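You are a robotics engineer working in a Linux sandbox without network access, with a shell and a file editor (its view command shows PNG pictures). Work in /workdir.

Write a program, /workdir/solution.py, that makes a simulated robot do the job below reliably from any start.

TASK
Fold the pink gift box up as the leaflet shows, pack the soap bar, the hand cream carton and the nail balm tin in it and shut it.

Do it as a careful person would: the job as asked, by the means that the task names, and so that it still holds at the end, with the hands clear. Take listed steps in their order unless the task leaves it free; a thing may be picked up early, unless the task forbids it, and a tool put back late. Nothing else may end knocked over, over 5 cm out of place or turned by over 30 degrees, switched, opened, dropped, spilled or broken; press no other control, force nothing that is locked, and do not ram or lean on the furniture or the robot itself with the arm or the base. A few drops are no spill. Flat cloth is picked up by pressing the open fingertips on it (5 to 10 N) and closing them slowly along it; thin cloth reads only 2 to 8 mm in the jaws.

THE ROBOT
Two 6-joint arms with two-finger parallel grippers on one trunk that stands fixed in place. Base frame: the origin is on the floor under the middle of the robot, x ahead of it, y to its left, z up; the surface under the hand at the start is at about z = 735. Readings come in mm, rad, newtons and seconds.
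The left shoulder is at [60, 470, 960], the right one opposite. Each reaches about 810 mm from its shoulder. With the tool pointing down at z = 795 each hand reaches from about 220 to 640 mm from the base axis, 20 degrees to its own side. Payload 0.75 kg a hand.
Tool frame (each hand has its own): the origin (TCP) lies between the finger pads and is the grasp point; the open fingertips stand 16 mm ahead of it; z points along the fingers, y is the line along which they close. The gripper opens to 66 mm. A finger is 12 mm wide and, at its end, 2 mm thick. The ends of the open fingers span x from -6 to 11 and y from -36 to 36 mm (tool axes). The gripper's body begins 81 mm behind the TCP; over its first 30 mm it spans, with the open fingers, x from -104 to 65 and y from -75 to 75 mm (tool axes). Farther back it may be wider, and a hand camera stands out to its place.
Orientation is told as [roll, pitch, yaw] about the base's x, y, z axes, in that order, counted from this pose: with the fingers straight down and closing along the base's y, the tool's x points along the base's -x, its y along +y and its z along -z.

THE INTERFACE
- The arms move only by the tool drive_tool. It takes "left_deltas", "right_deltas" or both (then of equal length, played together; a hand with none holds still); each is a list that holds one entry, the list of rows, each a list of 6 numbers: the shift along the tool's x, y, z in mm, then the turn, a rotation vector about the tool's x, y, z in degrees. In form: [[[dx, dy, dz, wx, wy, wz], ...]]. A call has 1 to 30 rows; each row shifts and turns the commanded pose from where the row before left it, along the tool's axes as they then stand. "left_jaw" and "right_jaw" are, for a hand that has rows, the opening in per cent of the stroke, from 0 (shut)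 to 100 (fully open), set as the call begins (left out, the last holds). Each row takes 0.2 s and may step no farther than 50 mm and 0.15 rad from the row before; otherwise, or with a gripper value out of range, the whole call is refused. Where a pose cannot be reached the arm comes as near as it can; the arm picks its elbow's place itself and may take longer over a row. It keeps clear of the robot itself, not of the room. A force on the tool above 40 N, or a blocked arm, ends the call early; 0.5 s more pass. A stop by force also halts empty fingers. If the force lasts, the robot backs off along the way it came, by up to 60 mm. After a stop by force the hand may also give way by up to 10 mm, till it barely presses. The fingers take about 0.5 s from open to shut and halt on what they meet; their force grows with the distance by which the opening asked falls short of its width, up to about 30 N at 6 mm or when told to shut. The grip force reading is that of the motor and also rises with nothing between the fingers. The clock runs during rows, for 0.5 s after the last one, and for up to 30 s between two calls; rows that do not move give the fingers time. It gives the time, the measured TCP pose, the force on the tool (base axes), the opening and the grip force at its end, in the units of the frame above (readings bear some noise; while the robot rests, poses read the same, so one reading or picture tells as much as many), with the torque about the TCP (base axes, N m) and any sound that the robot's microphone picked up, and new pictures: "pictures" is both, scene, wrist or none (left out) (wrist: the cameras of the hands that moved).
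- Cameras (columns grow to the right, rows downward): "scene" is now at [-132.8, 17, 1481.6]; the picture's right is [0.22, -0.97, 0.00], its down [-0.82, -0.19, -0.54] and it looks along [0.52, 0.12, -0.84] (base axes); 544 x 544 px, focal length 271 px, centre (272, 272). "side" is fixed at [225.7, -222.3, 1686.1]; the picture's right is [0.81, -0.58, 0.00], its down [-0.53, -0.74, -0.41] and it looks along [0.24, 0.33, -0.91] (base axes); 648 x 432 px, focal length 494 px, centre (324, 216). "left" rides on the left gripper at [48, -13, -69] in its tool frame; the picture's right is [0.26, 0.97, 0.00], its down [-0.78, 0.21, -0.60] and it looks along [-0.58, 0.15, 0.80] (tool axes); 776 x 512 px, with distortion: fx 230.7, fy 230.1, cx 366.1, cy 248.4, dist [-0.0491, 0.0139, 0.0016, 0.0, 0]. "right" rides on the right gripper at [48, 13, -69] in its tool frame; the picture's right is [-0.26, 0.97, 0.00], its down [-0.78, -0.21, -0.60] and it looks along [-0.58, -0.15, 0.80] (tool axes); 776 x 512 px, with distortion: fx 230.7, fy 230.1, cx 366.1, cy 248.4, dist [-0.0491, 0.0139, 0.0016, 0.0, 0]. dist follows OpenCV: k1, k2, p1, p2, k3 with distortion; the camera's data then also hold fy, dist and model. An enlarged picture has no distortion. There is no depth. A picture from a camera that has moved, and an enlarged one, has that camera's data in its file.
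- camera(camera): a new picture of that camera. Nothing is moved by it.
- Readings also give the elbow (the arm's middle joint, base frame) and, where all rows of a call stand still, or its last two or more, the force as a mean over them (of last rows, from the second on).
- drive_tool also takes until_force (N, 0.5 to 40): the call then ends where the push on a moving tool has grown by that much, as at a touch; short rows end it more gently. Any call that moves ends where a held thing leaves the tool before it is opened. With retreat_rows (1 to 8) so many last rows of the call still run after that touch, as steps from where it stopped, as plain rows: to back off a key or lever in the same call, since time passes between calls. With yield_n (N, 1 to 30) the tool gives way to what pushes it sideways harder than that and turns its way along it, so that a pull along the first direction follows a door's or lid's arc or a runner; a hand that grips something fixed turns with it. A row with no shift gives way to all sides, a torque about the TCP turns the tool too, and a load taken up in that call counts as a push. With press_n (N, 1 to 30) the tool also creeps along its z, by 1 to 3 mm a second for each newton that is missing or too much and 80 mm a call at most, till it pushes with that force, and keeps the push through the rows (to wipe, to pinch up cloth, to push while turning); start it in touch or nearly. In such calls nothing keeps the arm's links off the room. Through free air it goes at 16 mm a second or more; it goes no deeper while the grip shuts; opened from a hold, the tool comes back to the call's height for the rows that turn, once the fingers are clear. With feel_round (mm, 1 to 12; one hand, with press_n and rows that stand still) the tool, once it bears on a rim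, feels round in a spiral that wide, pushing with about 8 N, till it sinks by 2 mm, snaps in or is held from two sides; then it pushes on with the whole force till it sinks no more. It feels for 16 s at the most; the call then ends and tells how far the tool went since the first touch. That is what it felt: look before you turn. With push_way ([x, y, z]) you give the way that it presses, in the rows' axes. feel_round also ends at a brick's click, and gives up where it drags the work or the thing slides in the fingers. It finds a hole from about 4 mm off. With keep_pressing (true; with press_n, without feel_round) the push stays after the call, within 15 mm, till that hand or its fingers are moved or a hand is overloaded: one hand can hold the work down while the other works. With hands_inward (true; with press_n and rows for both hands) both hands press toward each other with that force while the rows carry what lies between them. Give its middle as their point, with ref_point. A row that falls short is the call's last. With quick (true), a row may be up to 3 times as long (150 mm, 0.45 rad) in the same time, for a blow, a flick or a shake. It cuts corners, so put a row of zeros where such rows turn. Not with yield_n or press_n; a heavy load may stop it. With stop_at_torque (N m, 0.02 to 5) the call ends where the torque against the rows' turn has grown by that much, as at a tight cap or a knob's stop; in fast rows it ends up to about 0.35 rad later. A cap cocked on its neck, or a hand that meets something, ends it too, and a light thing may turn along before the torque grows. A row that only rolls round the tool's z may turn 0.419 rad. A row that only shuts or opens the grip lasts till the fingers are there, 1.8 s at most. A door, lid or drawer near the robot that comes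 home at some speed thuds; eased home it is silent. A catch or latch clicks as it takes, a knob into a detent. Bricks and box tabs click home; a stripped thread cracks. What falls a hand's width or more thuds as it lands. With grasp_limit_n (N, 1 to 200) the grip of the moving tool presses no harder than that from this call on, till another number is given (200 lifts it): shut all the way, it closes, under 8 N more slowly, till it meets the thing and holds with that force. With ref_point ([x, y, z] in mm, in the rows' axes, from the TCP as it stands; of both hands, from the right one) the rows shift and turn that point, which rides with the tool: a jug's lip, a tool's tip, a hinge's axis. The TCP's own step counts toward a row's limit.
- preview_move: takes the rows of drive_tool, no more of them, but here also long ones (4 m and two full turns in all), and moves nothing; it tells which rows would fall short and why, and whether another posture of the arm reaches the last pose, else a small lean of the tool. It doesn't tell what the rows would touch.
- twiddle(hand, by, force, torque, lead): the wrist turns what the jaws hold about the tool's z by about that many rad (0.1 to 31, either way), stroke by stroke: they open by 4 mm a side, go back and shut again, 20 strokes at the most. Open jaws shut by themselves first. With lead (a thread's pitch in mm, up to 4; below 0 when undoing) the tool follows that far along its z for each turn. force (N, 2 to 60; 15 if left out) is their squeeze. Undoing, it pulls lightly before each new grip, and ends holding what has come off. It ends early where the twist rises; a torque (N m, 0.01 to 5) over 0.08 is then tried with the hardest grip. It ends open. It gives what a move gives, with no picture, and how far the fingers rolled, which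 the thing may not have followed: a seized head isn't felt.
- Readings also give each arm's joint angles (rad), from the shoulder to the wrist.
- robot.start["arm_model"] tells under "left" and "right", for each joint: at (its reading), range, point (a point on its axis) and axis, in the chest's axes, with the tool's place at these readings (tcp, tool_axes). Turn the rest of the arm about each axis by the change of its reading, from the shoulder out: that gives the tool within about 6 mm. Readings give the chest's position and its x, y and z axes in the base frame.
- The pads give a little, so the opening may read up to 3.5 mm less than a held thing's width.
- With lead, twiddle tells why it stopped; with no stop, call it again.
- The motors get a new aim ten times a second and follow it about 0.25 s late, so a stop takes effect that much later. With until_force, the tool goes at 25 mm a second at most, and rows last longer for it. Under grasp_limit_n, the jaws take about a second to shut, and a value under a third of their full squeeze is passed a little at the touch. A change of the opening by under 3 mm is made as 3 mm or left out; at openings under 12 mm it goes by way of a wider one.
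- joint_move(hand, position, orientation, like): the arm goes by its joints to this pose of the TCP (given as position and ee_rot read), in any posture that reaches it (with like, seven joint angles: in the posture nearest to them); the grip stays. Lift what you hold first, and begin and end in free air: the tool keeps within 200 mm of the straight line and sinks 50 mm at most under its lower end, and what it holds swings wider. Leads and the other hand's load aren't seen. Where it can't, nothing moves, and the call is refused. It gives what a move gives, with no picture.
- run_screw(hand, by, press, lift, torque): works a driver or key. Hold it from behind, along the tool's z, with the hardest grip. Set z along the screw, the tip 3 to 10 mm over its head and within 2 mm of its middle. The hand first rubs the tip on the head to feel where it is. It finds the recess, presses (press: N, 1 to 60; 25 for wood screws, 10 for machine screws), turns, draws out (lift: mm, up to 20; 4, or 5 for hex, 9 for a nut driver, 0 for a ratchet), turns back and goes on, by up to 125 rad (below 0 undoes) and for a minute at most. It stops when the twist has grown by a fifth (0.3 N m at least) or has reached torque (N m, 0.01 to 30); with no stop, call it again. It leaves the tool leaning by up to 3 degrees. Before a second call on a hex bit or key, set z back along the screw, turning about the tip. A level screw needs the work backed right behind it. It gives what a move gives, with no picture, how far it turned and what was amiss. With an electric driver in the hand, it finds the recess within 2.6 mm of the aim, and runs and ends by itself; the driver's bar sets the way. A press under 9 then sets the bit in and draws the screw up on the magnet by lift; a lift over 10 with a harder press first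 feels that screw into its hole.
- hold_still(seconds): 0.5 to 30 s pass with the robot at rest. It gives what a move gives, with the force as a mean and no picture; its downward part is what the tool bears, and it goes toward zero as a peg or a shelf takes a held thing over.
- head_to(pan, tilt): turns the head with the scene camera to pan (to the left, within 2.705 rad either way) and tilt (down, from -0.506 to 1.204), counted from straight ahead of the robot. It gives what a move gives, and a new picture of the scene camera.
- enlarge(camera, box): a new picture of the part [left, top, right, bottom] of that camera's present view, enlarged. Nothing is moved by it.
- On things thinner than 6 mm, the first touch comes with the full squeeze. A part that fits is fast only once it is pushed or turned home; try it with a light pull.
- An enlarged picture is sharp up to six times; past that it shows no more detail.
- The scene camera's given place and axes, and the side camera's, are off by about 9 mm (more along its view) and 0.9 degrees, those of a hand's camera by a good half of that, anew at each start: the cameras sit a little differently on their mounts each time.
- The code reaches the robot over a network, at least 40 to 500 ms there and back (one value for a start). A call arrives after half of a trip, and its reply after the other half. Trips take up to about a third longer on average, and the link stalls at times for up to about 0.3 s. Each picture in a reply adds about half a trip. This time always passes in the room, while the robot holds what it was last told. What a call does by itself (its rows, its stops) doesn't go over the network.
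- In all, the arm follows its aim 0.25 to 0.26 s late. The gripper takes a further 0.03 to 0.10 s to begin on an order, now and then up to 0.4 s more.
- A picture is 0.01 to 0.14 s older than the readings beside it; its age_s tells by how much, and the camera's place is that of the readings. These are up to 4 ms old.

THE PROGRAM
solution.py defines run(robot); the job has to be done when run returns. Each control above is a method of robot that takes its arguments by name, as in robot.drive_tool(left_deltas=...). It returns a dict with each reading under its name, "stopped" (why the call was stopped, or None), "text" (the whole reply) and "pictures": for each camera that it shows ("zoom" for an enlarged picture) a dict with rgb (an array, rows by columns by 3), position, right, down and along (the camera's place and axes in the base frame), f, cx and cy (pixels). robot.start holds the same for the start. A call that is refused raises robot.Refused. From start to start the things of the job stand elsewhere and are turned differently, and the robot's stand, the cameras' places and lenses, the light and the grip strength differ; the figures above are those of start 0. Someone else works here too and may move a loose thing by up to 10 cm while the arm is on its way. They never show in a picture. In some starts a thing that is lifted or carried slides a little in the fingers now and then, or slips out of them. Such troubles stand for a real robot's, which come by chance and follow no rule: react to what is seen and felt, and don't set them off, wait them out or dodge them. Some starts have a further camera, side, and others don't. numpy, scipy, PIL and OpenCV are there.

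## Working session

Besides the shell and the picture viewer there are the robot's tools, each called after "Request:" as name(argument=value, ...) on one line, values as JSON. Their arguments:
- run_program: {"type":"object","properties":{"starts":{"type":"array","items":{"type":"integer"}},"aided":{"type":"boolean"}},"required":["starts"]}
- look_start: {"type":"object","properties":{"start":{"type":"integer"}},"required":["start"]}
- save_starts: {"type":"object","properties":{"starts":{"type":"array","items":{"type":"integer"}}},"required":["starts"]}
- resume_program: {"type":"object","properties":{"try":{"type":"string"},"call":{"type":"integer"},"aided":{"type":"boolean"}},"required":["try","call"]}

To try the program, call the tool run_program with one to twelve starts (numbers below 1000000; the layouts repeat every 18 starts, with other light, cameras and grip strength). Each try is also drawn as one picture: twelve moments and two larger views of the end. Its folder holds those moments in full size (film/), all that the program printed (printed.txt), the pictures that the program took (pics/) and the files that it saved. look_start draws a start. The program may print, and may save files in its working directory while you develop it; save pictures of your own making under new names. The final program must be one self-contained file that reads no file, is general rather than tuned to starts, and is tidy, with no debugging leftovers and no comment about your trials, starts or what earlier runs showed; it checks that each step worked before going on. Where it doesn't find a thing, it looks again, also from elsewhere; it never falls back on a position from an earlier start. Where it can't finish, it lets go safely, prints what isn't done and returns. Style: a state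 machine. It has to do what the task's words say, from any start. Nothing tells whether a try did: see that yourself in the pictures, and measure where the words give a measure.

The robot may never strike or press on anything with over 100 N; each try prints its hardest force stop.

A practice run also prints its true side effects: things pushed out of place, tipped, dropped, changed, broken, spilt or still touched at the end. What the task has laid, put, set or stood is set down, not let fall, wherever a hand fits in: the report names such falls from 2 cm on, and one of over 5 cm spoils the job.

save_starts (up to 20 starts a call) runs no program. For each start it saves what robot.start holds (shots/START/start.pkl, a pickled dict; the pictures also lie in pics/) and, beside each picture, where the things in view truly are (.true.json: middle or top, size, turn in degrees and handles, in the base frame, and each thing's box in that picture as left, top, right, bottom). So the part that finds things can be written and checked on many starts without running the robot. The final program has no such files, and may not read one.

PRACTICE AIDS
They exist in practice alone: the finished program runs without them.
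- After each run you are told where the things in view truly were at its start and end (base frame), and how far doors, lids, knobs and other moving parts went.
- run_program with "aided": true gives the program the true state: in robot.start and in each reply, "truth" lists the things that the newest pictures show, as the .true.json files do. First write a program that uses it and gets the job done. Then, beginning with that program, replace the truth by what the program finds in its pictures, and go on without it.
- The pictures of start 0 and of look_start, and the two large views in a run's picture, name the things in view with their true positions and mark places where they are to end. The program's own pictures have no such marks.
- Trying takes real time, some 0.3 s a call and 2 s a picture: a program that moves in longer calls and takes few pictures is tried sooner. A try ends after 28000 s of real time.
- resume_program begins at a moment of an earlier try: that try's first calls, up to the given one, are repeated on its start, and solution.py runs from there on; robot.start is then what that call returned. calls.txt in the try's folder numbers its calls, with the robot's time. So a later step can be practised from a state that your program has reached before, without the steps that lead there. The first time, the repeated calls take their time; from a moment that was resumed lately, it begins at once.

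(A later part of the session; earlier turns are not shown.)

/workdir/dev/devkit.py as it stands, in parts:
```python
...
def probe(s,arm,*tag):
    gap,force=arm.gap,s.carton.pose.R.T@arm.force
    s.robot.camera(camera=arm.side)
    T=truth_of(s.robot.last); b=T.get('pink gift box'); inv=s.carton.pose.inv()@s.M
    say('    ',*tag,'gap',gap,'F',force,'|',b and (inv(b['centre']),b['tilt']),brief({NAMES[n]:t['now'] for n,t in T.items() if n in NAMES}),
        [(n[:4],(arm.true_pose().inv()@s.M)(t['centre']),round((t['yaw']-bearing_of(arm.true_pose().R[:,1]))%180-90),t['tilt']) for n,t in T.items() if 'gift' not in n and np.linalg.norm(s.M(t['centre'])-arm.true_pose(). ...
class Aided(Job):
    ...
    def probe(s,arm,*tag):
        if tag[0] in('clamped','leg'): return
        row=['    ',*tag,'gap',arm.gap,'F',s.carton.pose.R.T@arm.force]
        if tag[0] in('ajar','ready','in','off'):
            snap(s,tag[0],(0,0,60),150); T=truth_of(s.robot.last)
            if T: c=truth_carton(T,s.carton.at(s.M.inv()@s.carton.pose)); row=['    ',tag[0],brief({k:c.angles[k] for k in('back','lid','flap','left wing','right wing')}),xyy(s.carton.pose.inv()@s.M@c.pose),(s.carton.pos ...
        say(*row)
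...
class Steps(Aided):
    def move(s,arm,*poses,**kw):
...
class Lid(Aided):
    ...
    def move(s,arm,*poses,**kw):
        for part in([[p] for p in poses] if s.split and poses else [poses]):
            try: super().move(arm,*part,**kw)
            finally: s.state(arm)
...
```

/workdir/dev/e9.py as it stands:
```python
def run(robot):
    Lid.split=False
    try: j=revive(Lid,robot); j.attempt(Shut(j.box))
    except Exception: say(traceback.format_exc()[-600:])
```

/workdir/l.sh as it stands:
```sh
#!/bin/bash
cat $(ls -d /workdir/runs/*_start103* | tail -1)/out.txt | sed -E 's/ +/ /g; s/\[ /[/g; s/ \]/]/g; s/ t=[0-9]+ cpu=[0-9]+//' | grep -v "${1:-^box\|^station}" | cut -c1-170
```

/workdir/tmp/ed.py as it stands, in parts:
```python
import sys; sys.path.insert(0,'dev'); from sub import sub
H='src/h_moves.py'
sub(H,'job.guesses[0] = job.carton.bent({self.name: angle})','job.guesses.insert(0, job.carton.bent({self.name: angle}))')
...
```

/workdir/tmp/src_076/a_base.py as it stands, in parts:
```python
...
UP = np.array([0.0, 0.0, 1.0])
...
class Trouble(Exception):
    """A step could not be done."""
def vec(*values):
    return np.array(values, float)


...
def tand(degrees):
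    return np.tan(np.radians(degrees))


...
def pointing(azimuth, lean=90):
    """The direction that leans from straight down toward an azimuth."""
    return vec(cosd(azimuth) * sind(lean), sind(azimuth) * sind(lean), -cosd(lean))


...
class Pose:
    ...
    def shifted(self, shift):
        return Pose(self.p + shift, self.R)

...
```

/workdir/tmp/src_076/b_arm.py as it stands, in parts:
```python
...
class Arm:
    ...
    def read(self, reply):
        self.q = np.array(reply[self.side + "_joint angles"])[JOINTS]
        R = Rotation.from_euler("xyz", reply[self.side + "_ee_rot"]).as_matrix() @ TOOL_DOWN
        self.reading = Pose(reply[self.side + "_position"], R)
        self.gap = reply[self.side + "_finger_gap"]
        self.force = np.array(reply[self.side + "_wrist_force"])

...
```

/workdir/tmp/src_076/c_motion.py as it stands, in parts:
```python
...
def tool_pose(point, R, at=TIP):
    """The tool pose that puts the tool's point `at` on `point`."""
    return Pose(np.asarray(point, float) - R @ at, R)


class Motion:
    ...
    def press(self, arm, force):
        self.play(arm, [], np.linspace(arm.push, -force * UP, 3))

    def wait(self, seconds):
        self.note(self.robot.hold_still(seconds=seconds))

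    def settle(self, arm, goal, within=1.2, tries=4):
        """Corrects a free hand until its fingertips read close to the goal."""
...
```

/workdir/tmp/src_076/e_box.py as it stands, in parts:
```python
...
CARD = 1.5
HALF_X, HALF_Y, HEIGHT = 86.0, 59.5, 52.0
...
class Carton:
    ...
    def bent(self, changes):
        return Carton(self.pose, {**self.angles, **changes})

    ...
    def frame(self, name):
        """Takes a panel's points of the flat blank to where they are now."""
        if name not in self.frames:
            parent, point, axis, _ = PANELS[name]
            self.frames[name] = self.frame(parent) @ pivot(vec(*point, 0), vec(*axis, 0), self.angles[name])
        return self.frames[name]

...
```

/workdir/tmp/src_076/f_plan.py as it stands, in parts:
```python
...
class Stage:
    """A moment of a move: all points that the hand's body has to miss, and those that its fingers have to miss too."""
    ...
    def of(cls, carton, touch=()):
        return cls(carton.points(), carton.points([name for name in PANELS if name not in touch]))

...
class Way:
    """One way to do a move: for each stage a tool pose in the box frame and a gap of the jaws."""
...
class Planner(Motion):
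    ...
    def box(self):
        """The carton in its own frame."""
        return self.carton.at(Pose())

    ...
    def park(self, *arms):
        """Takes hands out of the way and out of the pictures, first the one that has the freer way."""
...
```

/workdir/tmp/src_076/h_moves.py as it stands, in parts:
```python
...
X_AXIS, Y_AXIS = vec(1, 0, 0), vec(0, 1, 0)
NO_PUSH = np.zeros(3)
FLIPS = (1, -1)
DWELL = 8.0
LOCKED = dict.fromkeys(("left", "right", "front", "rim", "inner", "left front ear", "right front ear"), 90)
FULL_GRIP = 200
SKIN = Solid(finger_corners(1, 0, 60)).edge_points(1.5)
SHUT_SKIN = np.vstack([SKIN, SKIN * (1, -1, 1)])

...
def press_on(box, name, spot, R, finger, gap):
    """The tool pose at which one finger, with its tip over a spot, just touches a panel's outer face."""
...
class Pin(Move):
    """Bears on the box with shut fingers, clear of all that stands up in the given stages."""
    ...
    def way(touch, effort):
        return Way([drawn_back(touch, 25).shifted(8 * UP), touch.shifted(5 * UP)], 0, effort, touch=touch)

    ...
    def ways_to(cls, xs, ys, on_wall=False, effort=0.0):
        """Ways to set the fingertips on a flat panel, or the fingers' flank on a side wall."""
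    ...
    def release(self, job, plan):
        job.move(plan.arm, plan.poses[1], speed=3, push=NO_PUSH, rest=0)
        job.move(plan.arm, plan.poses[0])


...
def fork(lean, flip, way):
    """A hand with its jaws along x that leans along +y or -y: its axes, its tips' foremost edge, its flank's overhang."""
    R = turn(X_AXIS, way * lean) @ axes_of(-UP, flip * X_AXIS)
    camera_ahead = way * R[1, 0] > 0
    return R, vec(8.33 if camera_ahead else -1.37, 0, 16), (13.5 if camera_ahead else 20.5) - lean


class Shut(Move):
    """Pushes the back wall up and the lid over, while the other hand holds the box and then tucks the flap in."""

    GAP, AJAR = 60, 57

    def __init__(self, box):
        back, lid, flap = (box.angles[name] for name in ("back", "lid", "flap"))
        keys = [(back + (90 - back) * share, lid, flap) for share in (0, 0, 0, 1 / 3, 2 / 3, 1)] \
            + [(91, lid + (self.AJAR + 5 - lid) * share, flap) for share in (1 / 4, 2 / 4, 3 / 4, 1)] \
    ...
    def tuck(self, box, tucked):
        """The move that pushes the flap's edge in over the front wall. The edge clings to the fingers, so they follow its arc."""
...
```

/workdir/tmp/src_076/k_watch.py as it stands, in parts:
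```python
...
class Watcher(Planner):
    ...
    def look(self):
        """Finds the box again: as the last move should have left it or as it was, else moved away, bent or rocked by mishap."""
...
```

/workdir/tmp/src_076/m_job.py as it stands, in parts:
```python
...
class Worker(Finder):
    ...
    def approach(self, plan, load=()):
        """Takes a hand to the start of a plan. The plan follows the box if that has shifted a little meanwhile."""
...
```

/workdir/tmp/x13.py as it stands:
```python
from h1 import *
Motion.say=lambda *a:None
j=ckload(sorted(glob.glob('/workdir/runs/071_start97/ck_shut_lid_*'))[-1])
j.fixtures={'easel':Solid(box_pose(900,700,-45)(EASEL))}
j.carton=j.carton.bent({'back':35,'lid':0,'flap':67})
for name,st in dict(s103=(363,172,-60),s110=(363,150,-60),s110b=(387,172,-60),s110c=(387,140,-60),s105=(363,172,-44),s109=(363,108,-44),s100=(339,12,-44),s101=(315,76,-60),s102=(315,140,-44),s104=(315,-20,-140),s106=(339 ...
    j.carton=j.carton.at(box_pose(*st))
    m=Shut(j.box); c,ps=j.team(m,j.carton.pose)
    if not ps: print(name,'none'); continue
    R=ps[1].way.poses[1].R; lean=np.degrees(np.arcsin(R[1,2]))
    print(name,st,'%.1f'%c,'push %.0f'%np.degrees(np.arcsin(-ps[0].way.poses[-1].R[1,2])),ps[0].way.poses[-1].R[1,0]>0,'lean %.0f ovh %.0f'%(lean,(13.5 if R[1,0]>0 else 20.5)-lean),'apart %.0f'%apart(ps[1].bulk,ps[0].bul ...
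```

```bash
cd /workdir && python3 - <<'E'
s=open('src/h_moves.py').read()
i=s.index('class Shut(Move):')
new='''class Tuck(Move):
    """Pushes the flap of a lid that is held ajar in over the front wall, and gives way in steps as the lid comes down."""

    def __init__(self, box):
        ways = []
        for lean, flip, x in product((18, 26, 34, 42), FLIPS, (-20, 0, 20)):
            grip = (*fork(lean, flip, 1), x)
            if grip[2] < 0:
                ways.append(Way(self.poses(box, *grip), FORK_GAP, ((grip[2] + 9) / 10) ** 2 + (x / 20) ** 2, grip=grip))
        stage = Stage.of(box.bent({"flap": 110}), ("flap", "front", "rim", "inner", "left front ear", "right front ear"))
        super().__init__("tuck the flap in", ways, [stage] * len(ways[0].poses))
        self.in_sight = False

    @staticmethod
    def poses(box, R, edge, overhang, x):
        """The flap's edge clings to the fingers' flank, so they follow its arc, but stay well above the rim."""
        last = 262 - box.angles["back"] - box.angles["lid"]
        track = np.array([flap_edge(box.bent({"flap": flap})) for flap in np.linspace(min(90, box.angles["flap"]), last, 5)])
        lowest = 63 + 9.7 * R[1, 2]
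        track -= np.minimum(track[:, 2:] - lowest, 10) * vec(0, tand(overhang), 1)
        track = [track[0] + (0, -16, 40), track[0] + (0, -12, 4), *track, (0, -44, lowest), (0, -50, lowest), (0, -95, lowest + 20)]
        return [tool_pose(x * X_AXIS + point, R, edge) for point in track]

    def perform(self, job, plan, lid_arm, lid_poses):
        job.approach(plan)
        arm, poses = plan.arm, [plan.place @ pose for pose in self.poses(job.box, *plan.way.grip)]
        for stretch, speed in ((poses[:2], 8), (poses[2:7], 4)):
            job.move(arm, *stretch, speed=speed)
            job.settle(arm, stretch[-1], 1.5, 3)
        job.probe(arm, "in")
        for lid_pose, pose in zip(lid_poses, poses[7:]):
            job.move(lid_arm, lid_pose, speed=2)
            job.settle(lid_arm, lid_pose, 2, 1)
            job.move(arm, pose, speed=5)
        job.probe(arm, "off")


def flap_edge(box):
    return box.frame("flap")(vec(0, 269.3, -CARD / 2))


class Shut(Move):
    """Pushes the back wall up and the lid over, while the other hand holds the box and then tucks the flap in."""

    AJAR = 55

    def __init__(self, box):
        back, lid, flap = (box.angles[name] for name in ("back", "lid", "flap"))
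        keys = [(back + (90 - back) * share, lid, flap) for share in (0, 0, 0, 1 / 3, 2 / 3, 1)] \\
            + [(91, lid + (self.AJAR - lid) * share, flap) for share in (1 / 4, 2 / 4, 3 / 4, 1)] \\
            + [(90, 63, 115), (90, 72, 110), (90, 80, 96), (90, 92, 90)]
        states = self.lidded(box, *keys)
        ways = []
        for first, last, flip in product((-15, 0, 15), (10, 20, 30, 40), FLIPS):
            poses = [self.push(state, first, last, flip) for state in states]
            poses[1] = poses[1].shifted((14 + max(0, 45 * tand(fork(first, flip, -1)[2]))) * Y_AXIS)
            poses[0] = poses[1].shifted(50 * UP)
            ways += [Way([pose.shifted(x * X_AXIS) for pose in poses], FORK_GAP,
                         ((last - 25) / 25) ** 2 + ((first - 15) / 30) ** 2 + (x / 20) ** 2) for x in (-20, 0, 20)]
        stages = [Stage.of(state, ("lid", "flap", "left wing", "right wing")) for state in states]
        below_wing = [way for way in Pin.ways_to((-HALF_X, HALF_X), (-42,), on_wall=True) if abs(way.touch.R[0, 2]) > 0.7]
        pins = [(Pin(below_wing, stages[5:8], 12), slice(10))] if back + lid < 112 else []
        super().__init__("shut the lid", ways, stages, [(Tuck(states[9]), slice(9, 13))] + pins)
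        self.outcomes = self.possible(box)

    @staticmethod
    def lidded(box, *keys):
        return [box.bent(dict(zip(("back", "lid", "flap"), key))) for key in keys]

    def possible(self, box):
        """How the lid may stand once it is let go."""
        return self.lidded(box, (90, 90, 90), (52, 5), (52, 30), (81, 48), (86, 72, 95))

    @staticmethod
    def push(box, first, last, flip):
        """The fingers' flank meets the lid's edge while the lid leans back; later their tips meet its face."""
        tilt = box.angles["back"] + box.angles["lid"] - 90
        R, edge, overhang = fork(np.interp(tilt, (-50, 10), (first, last)), flip, -1)
        if tilt >= overhang:
            return press_on(box, "lid", (flip * FORK_GAP / 2, 161.5), R, 1, FORK_GAP)
        depth = np.interp(tilt, (-50, -10), (25, 62.5))
        return tool_pose(box.frame("lid")(vec(0, 224, -CARD / 2)) + depth * pointing(90, overhang), R, edge)

    def is_tucked(self, job, *keys):
        """Looks at the lid while it is held: whether the flap's edge is behind the front wall."""
        job.guesses = self.lidded(job.carton, *keys, (86, 72, 95))
        job.look()
        job.guesses = self.possible(job.carton)
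        _, y, z = flap_edge(job.box)
        return y > -64 and z < 47

    def perform(self, job, plan, tuck, pin=None):
        if pin:
            pin.move.perform(job, pin)
        arm, poses = plan.arm, job.approach(plan)
        job.move(arm, poses[1], speed=12, free=True)
        job.move(arm, *poses[2:6], speed=9)
        job.move(arm, *poses[6:8], speed=5)
        job.move(arm, *poses[8:10], speed=3)
        job.settle(arm, poses[9], 2, 3)
        if pin:
            pin.move.release(job, pin)
        if not self.is_tucked(job, (90, self.AJAR)):
            plan.place = job.carton.pose
            tuck.move.perform(job, tuck, arm, plan.poses[10:13])
            job.park(tuck.arm)
            if not self.is_tucked(job, (90, 80, 96), (90, 80)):
                raise Trouble("the lid's flap won't go in behind the front wall")
        plan.place = job.carton.pose
        shut = plan.poses[-1]
        job.move(arm, shut, speed=2)
        job.press(arm, 8)
        job.wait(DWELL + 2)
        job.move(arm, shut.shifted(20 * UP), speed=3, push=NO_PUSH)
        job.move(arm, shut.shifted(60 * UP))
'''
s=s[:i]+new
s=s.replace("FULL_GRIP = 200\n","FULL_GRIP = 200\nFORK_GAP = 60\n")
open('src/h_moves.py','w').write(s)
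E
sed -i 's/ps\[0\].bulk\[9:12\]/ps[0].bulk[9:13]/' tmp/x13.py; (cd tmp; python3 x13.py); sed -n '/    def route/,/    def travel/p' src/f_plan.py; ./mk.sh dev/e9.py runs/077_start103/ck_surveyed_*.pkl
```

```text
s103 (363, 172, -60) 5.1 push 40 True lean 34 ovh -20 apart 33 [[-85, 83], [-73, 79], [-67, 71], [-60, 66], [-53, 66], [-45, 66], [-48, 66], [-54, 66]]
s110 (363, 150, -60) 4.1 push 40 True lean 34 ovh -20 apart 31 [[-85, 83], [-73, 79], [-67, 71], [-60, 66], [-53, 66], [-45, 66], [-48, 66], [-54, 66]]
s110b (387, 172, -60) 6.6 push 40 True lean 34 ovh -20 apart 33 [[-85, 83], [-73, 79], [-67, 71], [-60, 66], [-53, 66], [-45, 66], [-48, 66], [-54, 66]]
s110c (387, 140, -60) 5.7 push 40 True lean 34 ovh -20 apart 31 [[-85, 83], [-73, 79], [-67, 71], [-60, 66], [-53, 66], [-45, 66], [-48, 66], [-54, 66]]
s105 (363, 172, -44) 3.5 push 40 True lean 34 ovh -20 apart 31 [[-85, 83], [-73, 79], [-67, 71], [-60, 66], [-53, 66], [-45, 66], [-48, 66], [-54, 66]]
s109 (363, 108, -44) 3.5 push 40 False lean 26 ovh -12 apart 25 [[-87, 83], [-75, 79], [-69, 72], [-62, 66], [-54, 65], [-45, 65], [-48, 65], [-54, 65]]
s100 (339, 12, -44) 4.1 push 40 False lean 26 ovh -12 apart 25 [[-87, 83], [-75, 79], [-69, 72], [-62, 66], [-54, 65], [-45, 65], [-48, 65], [-54, 65]]
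s101 (315, 76, -60) 3.5 push 40 True lean 34 ovh -20 apart 31 [[-85, 83], [-73, 79], [-67, 71], [-60, 66], [-53, 66], [-45, 66], [-48, 66], [-54, 66]]
s102 (315, 140, -44) 3.5 push 40 False lean 26 ovh -12 apart 25 [[-87, 83], [-75, 79], [-69, 72], [-62, 66], [-54, 65], [-45, 65], [-48, 65], [-54, 65]]
s104 (315, -20, -140) 4.2 push 40 False lean 26 ovh -12 apart 25 [[-87, 83], [-75, 79], [-69, 72], [-62, 66], [-54, 65], [-45, 65], [-48, 65], [-54, 65]]
s106 (339, 108, -44) 3.5 push 40 False lean 26 ovh -12 apart 25 [[-87, 83], [-75, 79], [-69, 72], [-62, 66], [-54, 65], [-45, 65], [-48, 65], [-54, 65]]
s107 (339, 12, -12) 4.1 push 40 False lean 26 ovh -12 apart 25 [[-87, 83], [-75, 79], [-69, 72], [-62, 66], [-54, 65], [-45, 65], [-48, 65], [-54, 65]]
s91 (387, 140, -44) 3.6 push 40 True lean 34 ovh -20 apart 31 [[-85, 83], [-73, 79], [-67, 71], [-60, 66], [-53, 66], [-45, 66], [-48, 66], [-54, 66]]
    def route(self, arm, q, gap=None, load=()):
        """A joint path to a posture, as high as it takes, and the room that it lacks.

        `load` has a held thing's points in the tool frame."""
        stage = Stage(self.carton.points() if self.carton else np.empty((0, 3)))
        other, widest = self.bulk(self.other(arm)), max(arm.gap, gap or 0)

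        def room(q):
            pose, bulk = arm.true_pose(q), self.bulk(arm, q, widest)
            rooms = [self.clearance(pose, widest, bulk, stage.everything[::6]), stage.room(pose, widest),
                     apart(bulk, other) - 5, pose(hand_points(round(widest)))[:, 2].min() - TABLE - 8]
            if len(load):
                rooms += [cdist(pose(load), stage.everything).min() - 8, self.free(pose(load)) - 5]
            return min(rooms)

        def raised(q, height):
            return q - vec(0, height / max(300, np.linalg.norm(arm.frames(q)[0].p - arm.pivots[1])), 0, 0, 0, 0)
        start, best = arm.q_goal, (-np.inf, None)
        wanted = min(25, room(start) - 1, room(q) - 1)
        for first, last in ((0, 0), (40, 40), (0, 90), (90, 0), (90, 90), (160, 60), (60, 160), (160, 160), (250, 250)):
            corners = [start, raised(start, first), raised(q, last), q]
            path = np.vstack([np.linspace(a, b, 2 + int(np.abs((b - a) * JOINT_PACE).max() / 0.06))[1:]
                              for a, b in zip(corners, corners[1:]) if (a != b).any()] + [q])
            best = max(best, (min(map(room, path)), path), key=lambda way: way[0])
            if best[0] >= wanted:
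                break
        return best[1], max(0, min(wanted, 0) - best[0])

    def travel(self, arm, q, gap=None, load=()):
runs/077_start103/ck_surveyed_51.pkl call 51
```

Request:
resume_program(try="076_start103", call=986, aided=true)

```text
start 103: the program ran to its end; ended at 2143 s after 69 calls; force stops 0; side effects: none; picture: runs/080_start103/film.png
truly, at the start (base frame, mm): pink gift box middle [274.0, 149.0, 736.0], turned -81.0 degrees; soap bar middle [547.0, -80.0, 750.0], turned 82.0 degrees; pink gift box inside top [275.0, 149.0, 737.0], turned -81.0 degrees; hand cream carton middle [526.0, 16.0, 751.0], turned 164.0 degrees; nail balm tin middle [460.0, -58.0, 749.0], turned 76.0 degrees; pink gift box right side middle [293.0, 38.0, 736.0], turned to 0.0 degrees (shut 90.0, open 0.0); pink gift box right back ear middle [376.0, 53.0, 736.0], turned to -0.0 degrees (shut 90.0, open 0.0); pink gift box right front ear middle [207.0, 25.0, 736.0], turned to 0.0 degrees (shut 90.0, open 0.0); pink gift box back wall middle [359.0, 163.0, 736.0], turned to -0.0 degrees (shut 90.0, open 0.0); gift goods tray middle [513.0, -34.0, 741.0], turned 76.0 degrees; pink gift box lid middle [440.0, 177.0, 736.0], turned to 0.0 degrees (shut 90.0, open 0.0); pink gift box front wall middle [190.0, 135.0, 736.0], turned to 0.0 degrees (shut 90.0, open 0.0); pink gift box left back ear middle [340.0, 273.0, 736.0], turned to -0.0 degrees (shut 90.0, open 0.0); pink gift box left side middle [256.0, 260.0, 736.0], turned to -0.0 degrees (shut 90.0, open 0.0); pink gift box right lid wing middle [460.0, 77.0, 736.0], turned to -0.1 degrees (shut 90.0, open 0.0); pink gift box wall top middle [162.0, 130.0, 736.0], turned to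 0.0 degrees (shut 90.0, open 0.0)
truly, at the end (base frame, mm): pink gift box middle [336.0, 138.0, 736.0], turned -60.0 degrees; soap bar middle [318.0, 173.0, 747.0], turned 120.0 degrees; pink gift box inside top [337.0, 139.0, 737.0], turned -60.0 degrees; hand cream carton middle [346.0, 131.0, 747.0], turned 27.0 degrees; nail balm tin middle [364.0, 95.0, 746.0], turned 119.0 degrees; pink gift box left back ear middle [357.0, 217.0, 761.0], turned to 89.5 degrees (shut 90.0, open 0.0); pink gift box left lid wing middle [298.0, 210.0, 766.0], turned to 95.4 degrees (shut 90.0, open 0.0); pink gift box left side middle [293.0, 213.0, 762.0], turned to 90.5 degrees (shut 90.0, open 0.0); gift box leaflet middle [611.0, 423.0, 868.0], turned -39.0 degrees; pink gift box lid middle [341.0, 141.0, 785.0], turned to 94.7 degrees (shut 90.0, open 0.0); pink gift box back wall middle [389.0, 169.0, 762.0], turned to 87.8 degrees (shut 90.0, open 0.0); pink gift box left front ear middle [258.0, 158.0, 762.0], turned to 89.6 degrees (shut 90.0, open 0.0); pink gift box wall top middle [286.0, 109.0, 788.0], turned to 87.2 degrees (shut 90.0, open 0.0); pink gift box lid flap middle [292.0, 113.0, 761.0], turned to 85.2 degrees (shut 90.0, open 0.0); pink gift box inner wall middle [289.0, 111.0, 763.0], turned to 92.0 degrees (shut 90.0, open 0.0); pink gift box front wall middle [284.0, 108.0, 762.0], turned to 89.5 degrees (shut 90.0, open 0.0)
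truly, parts that move: pink gift box right side turns from 90 (shut) to 0 (open) degrees: 0 at the start, 0 to 90.5 on the way, 90.4 at the end; pink gift box right back ear turns from 90 (shut) to 0 (open) degrees: -0 at the start, -0 to 90 on the way, 89.5 at the end; pink gift box right front ear turns from 90 (shut) to 0 (open) degrees: 0 at the start, 0 to 0 on the way, 0 at the end; pink gift box back wall turns from 90 (shut) to 0 (open) degrees: -0 at the start, -0 to 90.5 on the way, 87.8 at the end; pink gift box lid turns from 90 (shut) to 0 (open) degrees: 0 at the start, -0.5 to 94.7 on the way, 94.7 at the end; pink gift box front wall turns from 90 (shut) to 0 (open) degrees: 0 at the start, 0 to 90.5 on the way, 89.5 at the end; pink gift box left back ear turns from 90 (shut) to 0 (open) degrees: -0 at the start, -0 to 90 on the way, 89.5 at the end; pink gift box left side turns from 90 (shut) to 0 (open) degrees: -0 at the start, -0 to 90.5 on the way, 90.5 at the end
```

```bash
cd /workdir; ./l.sh
```

```text
 -> moved [1.9 1.9 0.3] 0.80 | err [1.9 1.9 0.3] 
shut the lid costs 5.8
 988 shut the lid left 1.1 {} [0 240 70] [0. 0.]
 988 tuck the flap in right 2.5 {} [20 -92 91] [0. 0.3]
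 988 hold the box down right 1.8 {} [75 -45 59] [-0.7 0.]
 992 r [79 -44 55] lag [2.2 -0.6 -5.7] box [-1.5 -1.8 -0.1] 36 -0? 57?
 998 r [77 -43 54] lag [0.4 0.7 0.1] box [-1.6 -1.5 -0.1] 36 -0? 57?
 1003 l [-2 241 66] [76 -42 54] lag [-2.1 -0.6 -3.5] box [-1.2 -1.7 -0.3] 36 -0 57
 1005 l [0 68 103] [76 -43 54] lag [-1.1 1.6 0.5] box [-1.3 -1.6 -0.2] 88 5 57
 1007 l [0 43 100] [76 -43 54] lag [-1. 4.1 2.3] box [-1.4 -2. -0.] 90 26 57
 1009 l [0 23 84] [76 -42 54] lag [-0.8 2.8 2.6] box [-1.5 -2.2 0.] 90 53 57
 1014 r [0 21 83] [77 -43 59] lag [0.7 -0.5 0.1] box [-0.7 -2.8 -0.] 90 56 57
 1016 r [0 21 83] [94 -43 78] lag [-0.7 -0.1 -0.4] box [-0.7 -2.8 -0.] 90 56 57
 -> moved [1.4 -0.7 0.] 0.72 bac=90 lid=56 fla=59 | err [2.1 2.2 0.1] lbe=-4
 1022 r [0 22 83] [26 -89 86] lag [3.5 -0.7 -3.3] box [-2.4 -2.6 -0.1] 90 57 57
 1027 r [0 21 82] [22 -50 59] lag [-1. -6.7 -6.] box [-3. -1.8 -0.3] 90 57 106
 1032 l [1 18 77] [21 -44 65] lag [-0.4 0.6 -0.1] box [-2. -1.5 -0.3] 90 64 121
 1034 r [1 18 77] [22 -47 66] lag [0.1 0.3 1.6] box [-2. -1.5 -0.3] 90 65 116
 1036 l [1 17 72] [20 -49 67] lag [-0.3 3. 0.9] box [-1.8 -1.4 -0.3] 89 73 116
 1039 r [1 16 70] [22 -54 66] lag [-0.4 -0.7 1.2] box [-1.8 -1.3 -0.3] 89 75 102
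 1041 l [1 13 65] [22 -54 66] lag [0.3 0.4 0.2] box [-1.7 -1.4 -0.4] 87 85 93
 1043 r [1 11 64] [23 -95 88] lag [1.2 3.3 3.5] box [-1.7 -1.5 -0.2] 88 85 94
 -> moved [1.2 0.3 -0.4] 0.73 lid=85 fla=116 | err [2.8 1.8 -0.2] fla=23 lbe=-3 lw=4
 1047 l [3 9 55] lag [0.1 -2.1 0.1] box [-2.8 -1.8 0.1] 89 94 86
 1051 l [2 8 75] lag [0.7 -3. -0.5] box [-2.1 -1.8 -0.] 88 95 85
 1053 l [3 7 116] lag [1.6 -3.8 0.8] box [-2.1 -1.8 -0.] 88 95 85
 -> moved [-0.7 -0. -0.2] 0.79 lid=94 fla=90 | err [1.8 1.6 -0.5] fla=5 lbe=-3 lw=4
```

```bash
cd /workdir && wc -l src/*.py && cat src/m_job.py
```

```text
   161 src/a_base.py
   142 src/b_arm.py
   111 src/c_motion.py
    53 src/d_finger.py
   143 src/e_box.py
   281 src/f_plan.py
   208 src/g_scene.py
   545 src/h_moves.py
   105 src/i_pack.py
   191 src/j_track.py
   158 src/k_watch.py
    88 src/l_find.py
   262 src/m_job.py
  2448 total


# ---------------------------------------------------------------- doing one step

FEW_STATIONS, ALL_STATIONS = ([box_pose(*station) for station in product(
    range(267, 451, 12 * step), range(-84, 421, 16 * step), range(-172, 21, 8 * step))] for step in (2, 1))
EASY, DRAG_COST, HOPELESS = 7.0, 3.0, 40.0


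class Worker(Finder):
    """Does a move where the box lies, or first drags the box to a place that suits the move better."""

    def __init__(self, robot):
        super().__init__(robot)
        self.home, self.tries, self.alarmed = None, Counter(), False

    def attempt(self, *moves):
        """Does the easiest of the moves, or a drag in its stead, and looks at the outcome."""
        cost, plans, move = min(((*self.team(move, self.carton.pose, HOPELESS), move) for move in moves),
                                key=lambda choice: choice[0])
        self.say(move.what, "costs", round(cost, 1))
        cost += HOPELESS * self.is_trapped()
        if cost > EASY and any(self.carton.angles[wall] > 60 for wall in SIDES):
            plans = self.find_station(move, FEW_STATIONS, min(cost - DRAG_COST, HOPELESS)) or plans \
                or self.find_station(move, ALL_STATIONS, HOPELESS)
        if not plans:
            raise Trouble(f"no hand can {move.what}")
        self.report(plans)
        self.tries[plans[0].move.what] += 1
        self.guesses = [outcome.at(self.carton.pose @ outcome.pose) for outcome in plans[0].move.outcomes] + [self.carton]
        plans[0].move.perform(self, *plans)
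        self.carton, self.alarmed = self.guesses[0], False
        self.step_back(plans[0].arm)

    def step_back(self, first):
        self.park(first, self.other(first))
        self.look()
        if self.is_open():
            self.find_things()

    def is_open(self):
        return self.carton.angles["back"] + self.carton.angles["lid"] < 95

    def let_go(self):
        """Lets go of whatever the hands hold and backs them off; gives the higher hand."""
        arms = sorted(self.arms.values(), key=lambda arm: -arm.true_pose()(TIP)[2])
        for arm in arms:
            pose, arm.laden = arm.true_pose(), False
            if pose(TIP)[2] < TABLE + 180:
                self.move(arm, jaw=max(arm.gap + 8, 16), push=NO_PUSH, rest=3, grasp_limit_n=FULL_GRIP)
                self.move(arm, drawn_back(pose, 35).shifted(25 * UP), speed=8)
        return arms[0]

    def is_trapped(self, panels=PANELS):
        """Whether the tray lies on the blank."""
        return bool(self.tray.pose) and self.tray.solid().distance(self.carton.points(panels)) < 2

    def pulling_free(self, stations):
        """The places that pull on the part of the blank under the tray; a hand's hold is too weak to twist it free."""
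        points = self.carton.points()
        caught = points[[self.tray.solid().distances(points).argmin()]]
        grips = [side_of(wall) * HALF_X * X_AXIS for wall in SIDES if self.carton.angles[wall] > 60]
        return [place for place in stations if (cdist(place(grips), caught) > cdist(self.carton.pose(grips), caught) + 25).all()]

    def crowding(self, points, margin):
        """For each fixture and for the table's edge, how many of the points come within the margin."""
        return np.array([(fixture.distances(points) < margin).sum() for fixture in self.fixtures.values()]
                        + [(on_grid(self.brink, points[points[:, 2] < TABLE + 8]) < margin).sum()])

    def find_station(self, move, stations, limit):
        """The plan for dragging the box to a near place where the move costs less than the limit."""
        points, best, patience = self.box.points()[::3], [], 150
        tray = self.carton.pose.inv() @ self.tray.pose if self.is_trapped() else None
        stations = self.pulling_free(stations) if tray else stations
        twists = np.reshape([self.home.twist_to(place) for place in stations], (-1, 6))
        tolls = (twists[:, :3] ** 2).sum(1) / 130 ** 2 + 0.7 * twists[:, 5] ** 2
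        for i in np.argsort(tolls):
            toll, place = tolls[i], stations[i]
            if toll >= limit or not patience:
                break
            if self.free(place(points[::8])) < 8 or self.crowding(place(points), 8).any():
                continue
            patience -= bool(best)
            cost = toll + self.team(move, place, limit - toll)[0]
            lane = cost < limit and self.find_lane(points, place)
            if lane:
                extra, plans = self.team(drag(self.box, lane, tray), self.carton.pose, min(HOPELESS, (limit - cost) / 0.2))
                if plans:
                    limit, best = cost + 0.2 * extra - 0.7, plans
                    self.say("station", xyy(place), round(toll, 1), round(cost - toll, 1), round(extra, 1), len(stations))
        return best

    def find_lane(self, points, goal):
        """Places in the box frame that lead to the goal, along which the box runs into nothing."""
        here = self.carton.pose
        twist, shares = here.twist_to(goal), np.linspace(0, 1, 11)
        for hub, haste in product((60, 220, -100), (1, 2.5, 0.4)):
            hub = hub * Y_AXIS
            lane = [tool_pose(here(hub) + (goal(hub) - here(hub)) * share, rot(twist[3:] * share ** haste) @ here.R, hub)
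                    for share in shares]
            if (np.diff([self.crowding(place(points), 4) for place in lane], axis=0) <= 0).all():
                return [here.inv() @ place for place in lane]
        return None

    def approach(self, plan, load=()):
        """Takes a hand to the start of a plan. The plan follows the box if that has shifted a little meanwhile."""
        self.travel(plan.arm, plan.path[0], None if len(load) else plan.way.gaps[0], load)
        tracker = plan.move.in_sight and self.tracker(self.carton)
        if tracker and len(tracker.features(self.carton)[0]) > 70:
            found = tracker.refine(tracker.slide(self.carton), [])
            shift = np.linalg.norm((found.pose @ plan.way.poses[1]).p - plan.poses[1].p)
            self.hovered(tracker, found, shift)
            if shift < 8 and tracker.agreement(found) > 0.45:
                self.carton = max((self.carton, found), key=tracker.score)
            elif not self.alarmed:
                self.alarmed = True
                raise Trouble("the box is no longer where it was")
        plan.place = self.carton.pose
        return plan.poses


# ---------------------------------------------------------------- the job

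EARS = [f"{side} {end} ear" for side in SIDES for end in ("front", "back")]
WINGS = [f"{side} wing" for side in SIDES]


class Job(Worker):
    """The states of the job. Each does one step and returns the next state; it moves on once its result is seen."""

    def short(self, names, angle):
        return [name for name in names if self.carton.angles[name] < angle]

    def survey(self):
        for arm in self.arms.values():
            arm.mount = find_mount(self.robot.start["pictures"][arm.side], arm.sign)[0]
            arm.errors = np.zeros_like(arm.errors)
        self.park(*self.arms.values())
        self.head_error = Pose()
        self.turn_head(0.05, 0.92)
        view = self.zoom(vec(560, 120, TABLE), 640)
        self.carton = Carton(find_blank(view)[0])
        self.fixtures["easel"] = Solid(find_easel(view)[0](EASEL))
        if not self.calibrate():
            raise Trouble("the cameras don't agree on the blank")
        self.home = self.carton.pose
        view = self.zoom(vec(560, 120, TABLE), 640)
        self.fixtures["easel"] = Solid(find_easel(view)[0](EASEL))
        self.brink, self.head.grey = find_brink(view), find_grey(view)
        self.find_things()
        return self.fold_side_walls

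    def fold_side_walls(self):
        walls = self.short(SIDES, 78)
        if not walls:
            return self.fold_ears
        free = [wall for wall in walls if not self.is_trapped([wall, wall + " front ear", wall + " back ear"])]
        self.attempt(*[Fold(self.box, wall, 150, 27.5) for wall in free or walls])
        return self.fold_side_walls

    def fold_ears(self):
        ears = self.short(EARS, 78)
        if not ears:
            return self.fold_front_wall
        self.attempt(*[Lead.swivel(self.box, ear, 148) for ear in ears])
        return self.fold_ears

    def fold_front_wall(self):
        angles = self.carton.angles
        if angles["front"] == 90 and (self.clicks or self.tries["roll the front wall in"] > 2):
            return self.fold_back_wall
        leaning = self.short(SIDES, 81)
        if leaning and self.tries["square a side wall"] < 3:
            self.attempt(*[Lead.square(self.box, wall) for wall in leaning])
        elif angles["front"] < 22:
            self.attempt(Lead.tip_forward(self.box, 68))
        elif angles["rim"] + angles["inner"] < 25:
            self.attempt(Curl(self.box))
        else:
            self.attempt(Roll(self.box))
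        return self.fold_front_wall

    def fold_back_wall(self):
        if self.carton.angles["floor"] > 25:
            return self.fold_wings_and_flap
        self.attempt(Lead.rock("fold the back wall", self.box, 88, 42))
        return self.fold_back_wall

    def fold_wings_and_flap(self):
        moves = [Fold(self.box, wing, 162, 34) for wing in self.short(WINGS, 88)] \
            or [Fold(self.box, flap, 112, 22) for flap in self.short(["flap"], 56)]
        if not moves:
            return self.set_upright
        if not self.carton.angles["floor"]:
            return self.fold_back_wall
        self.attempt(*moves)
        return self.fold_wings_and_flap

    def set_upright(self):
        if not self.carton.angles["floor"]:
            return self.pack_gifts
        self.attempt(Lead.rock("set the box upright", self.box, 0))
        return self.set_upright

    def is_packed(self, gift):
        """Whether a gift lies in the box, clear of where the lid's wings and flap go, as far as that could be mended."""
        if not gift.seat:
            return False
        corners = gift.seat(gift.corners)[:, :2]
        return np.abs(corners - np.clip(corners, *FLOOR_SPACE)).max() < 5.5 or self.tries["shift the " + gift.name] > 1

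    def pack_gifts(self):
        for gift in self.gifts:
            if not gift.seen:
                self.seek(gift)
        gift = next((gift for gift in self.gifts if not self.is_packed(gift)), None)
        if not gift:
            return self.shut_lid
        self.tries["shift the " + gift.name] += bool(gift.seat)
        packed = [Solid(other.seat(other.corners)) for other in self.gifts if other.seat and other is not gift]
        shunned = self.carton.pose(inside_points(self.box, packed))
        picks = sorted((self.team(Pick(gift, side, shunned), gift.pose) for side in SIDES), key=lambda pick: pick[0])
        self.say("picks", [(float(round(cost, 1)), plans and (plans[0].arm.side, plans[0].way.pitch)) for cost, plans in picks])
        moves = [Place(self.box, gift, plans[0], packed) for cost, plans in picks if cost < picks[0][0] + 3]
        if not moves:
            raise Trouble(f"no hand reaches the {gift.name}")
        self.attempt(*moves)
        return self.pack_gifts

    def shut_lid(self):
        self.attempt(Shut(self.box))
        if self.is_open():
            return self.pack_gifts
        return self.shut_lid if self.carton.angles["back"] + self.carton.angles["lid"] < 170 else None


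STEPS = {"survey": "finding the things", "fold_side_walls": "the side walls", "fold_ears": "the ears",
         "fold_front_wall": "the front wall", "fold_back_wall": "the back wall", "fold_wings_and_flap": "the lid's wings and flap",
         "set_upright": "setting the box upright", "pack_gifts": "packing the gifts", "shut_lid": "shutting the lid"}
MOST_VISITS, MOST_TROUBLES = 30, 7


def run(robot):
    job = Job(robot)
    state, trouble, visits, troubles = job.survey, None, Counter(), Counter()
    while state and visits[state] < MOST_VISITS and troubles[state] < MOST_TROUBLES:
        visits[state] += 1
        try:
            if trouble and state != job.survey:
                job.step_back(job.let_go())
            state, trouble = state(), None
        except (Trouble, robot.Refused) as error:
            trouble = error
            troubles[state] += 1
    if state:
        with suppress(Trouble, robot.Refused):
            first = job.let_go()
            job.park(first, job.other(first))
        left = list(STEPS.values())[list(STEPS).index(state.__name__):]
        print(f"Not done: {', '.join(left)} ({trouble or 'a step kept failing'}).")
    else:
        print("The box is folded, packed and shut.")
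```

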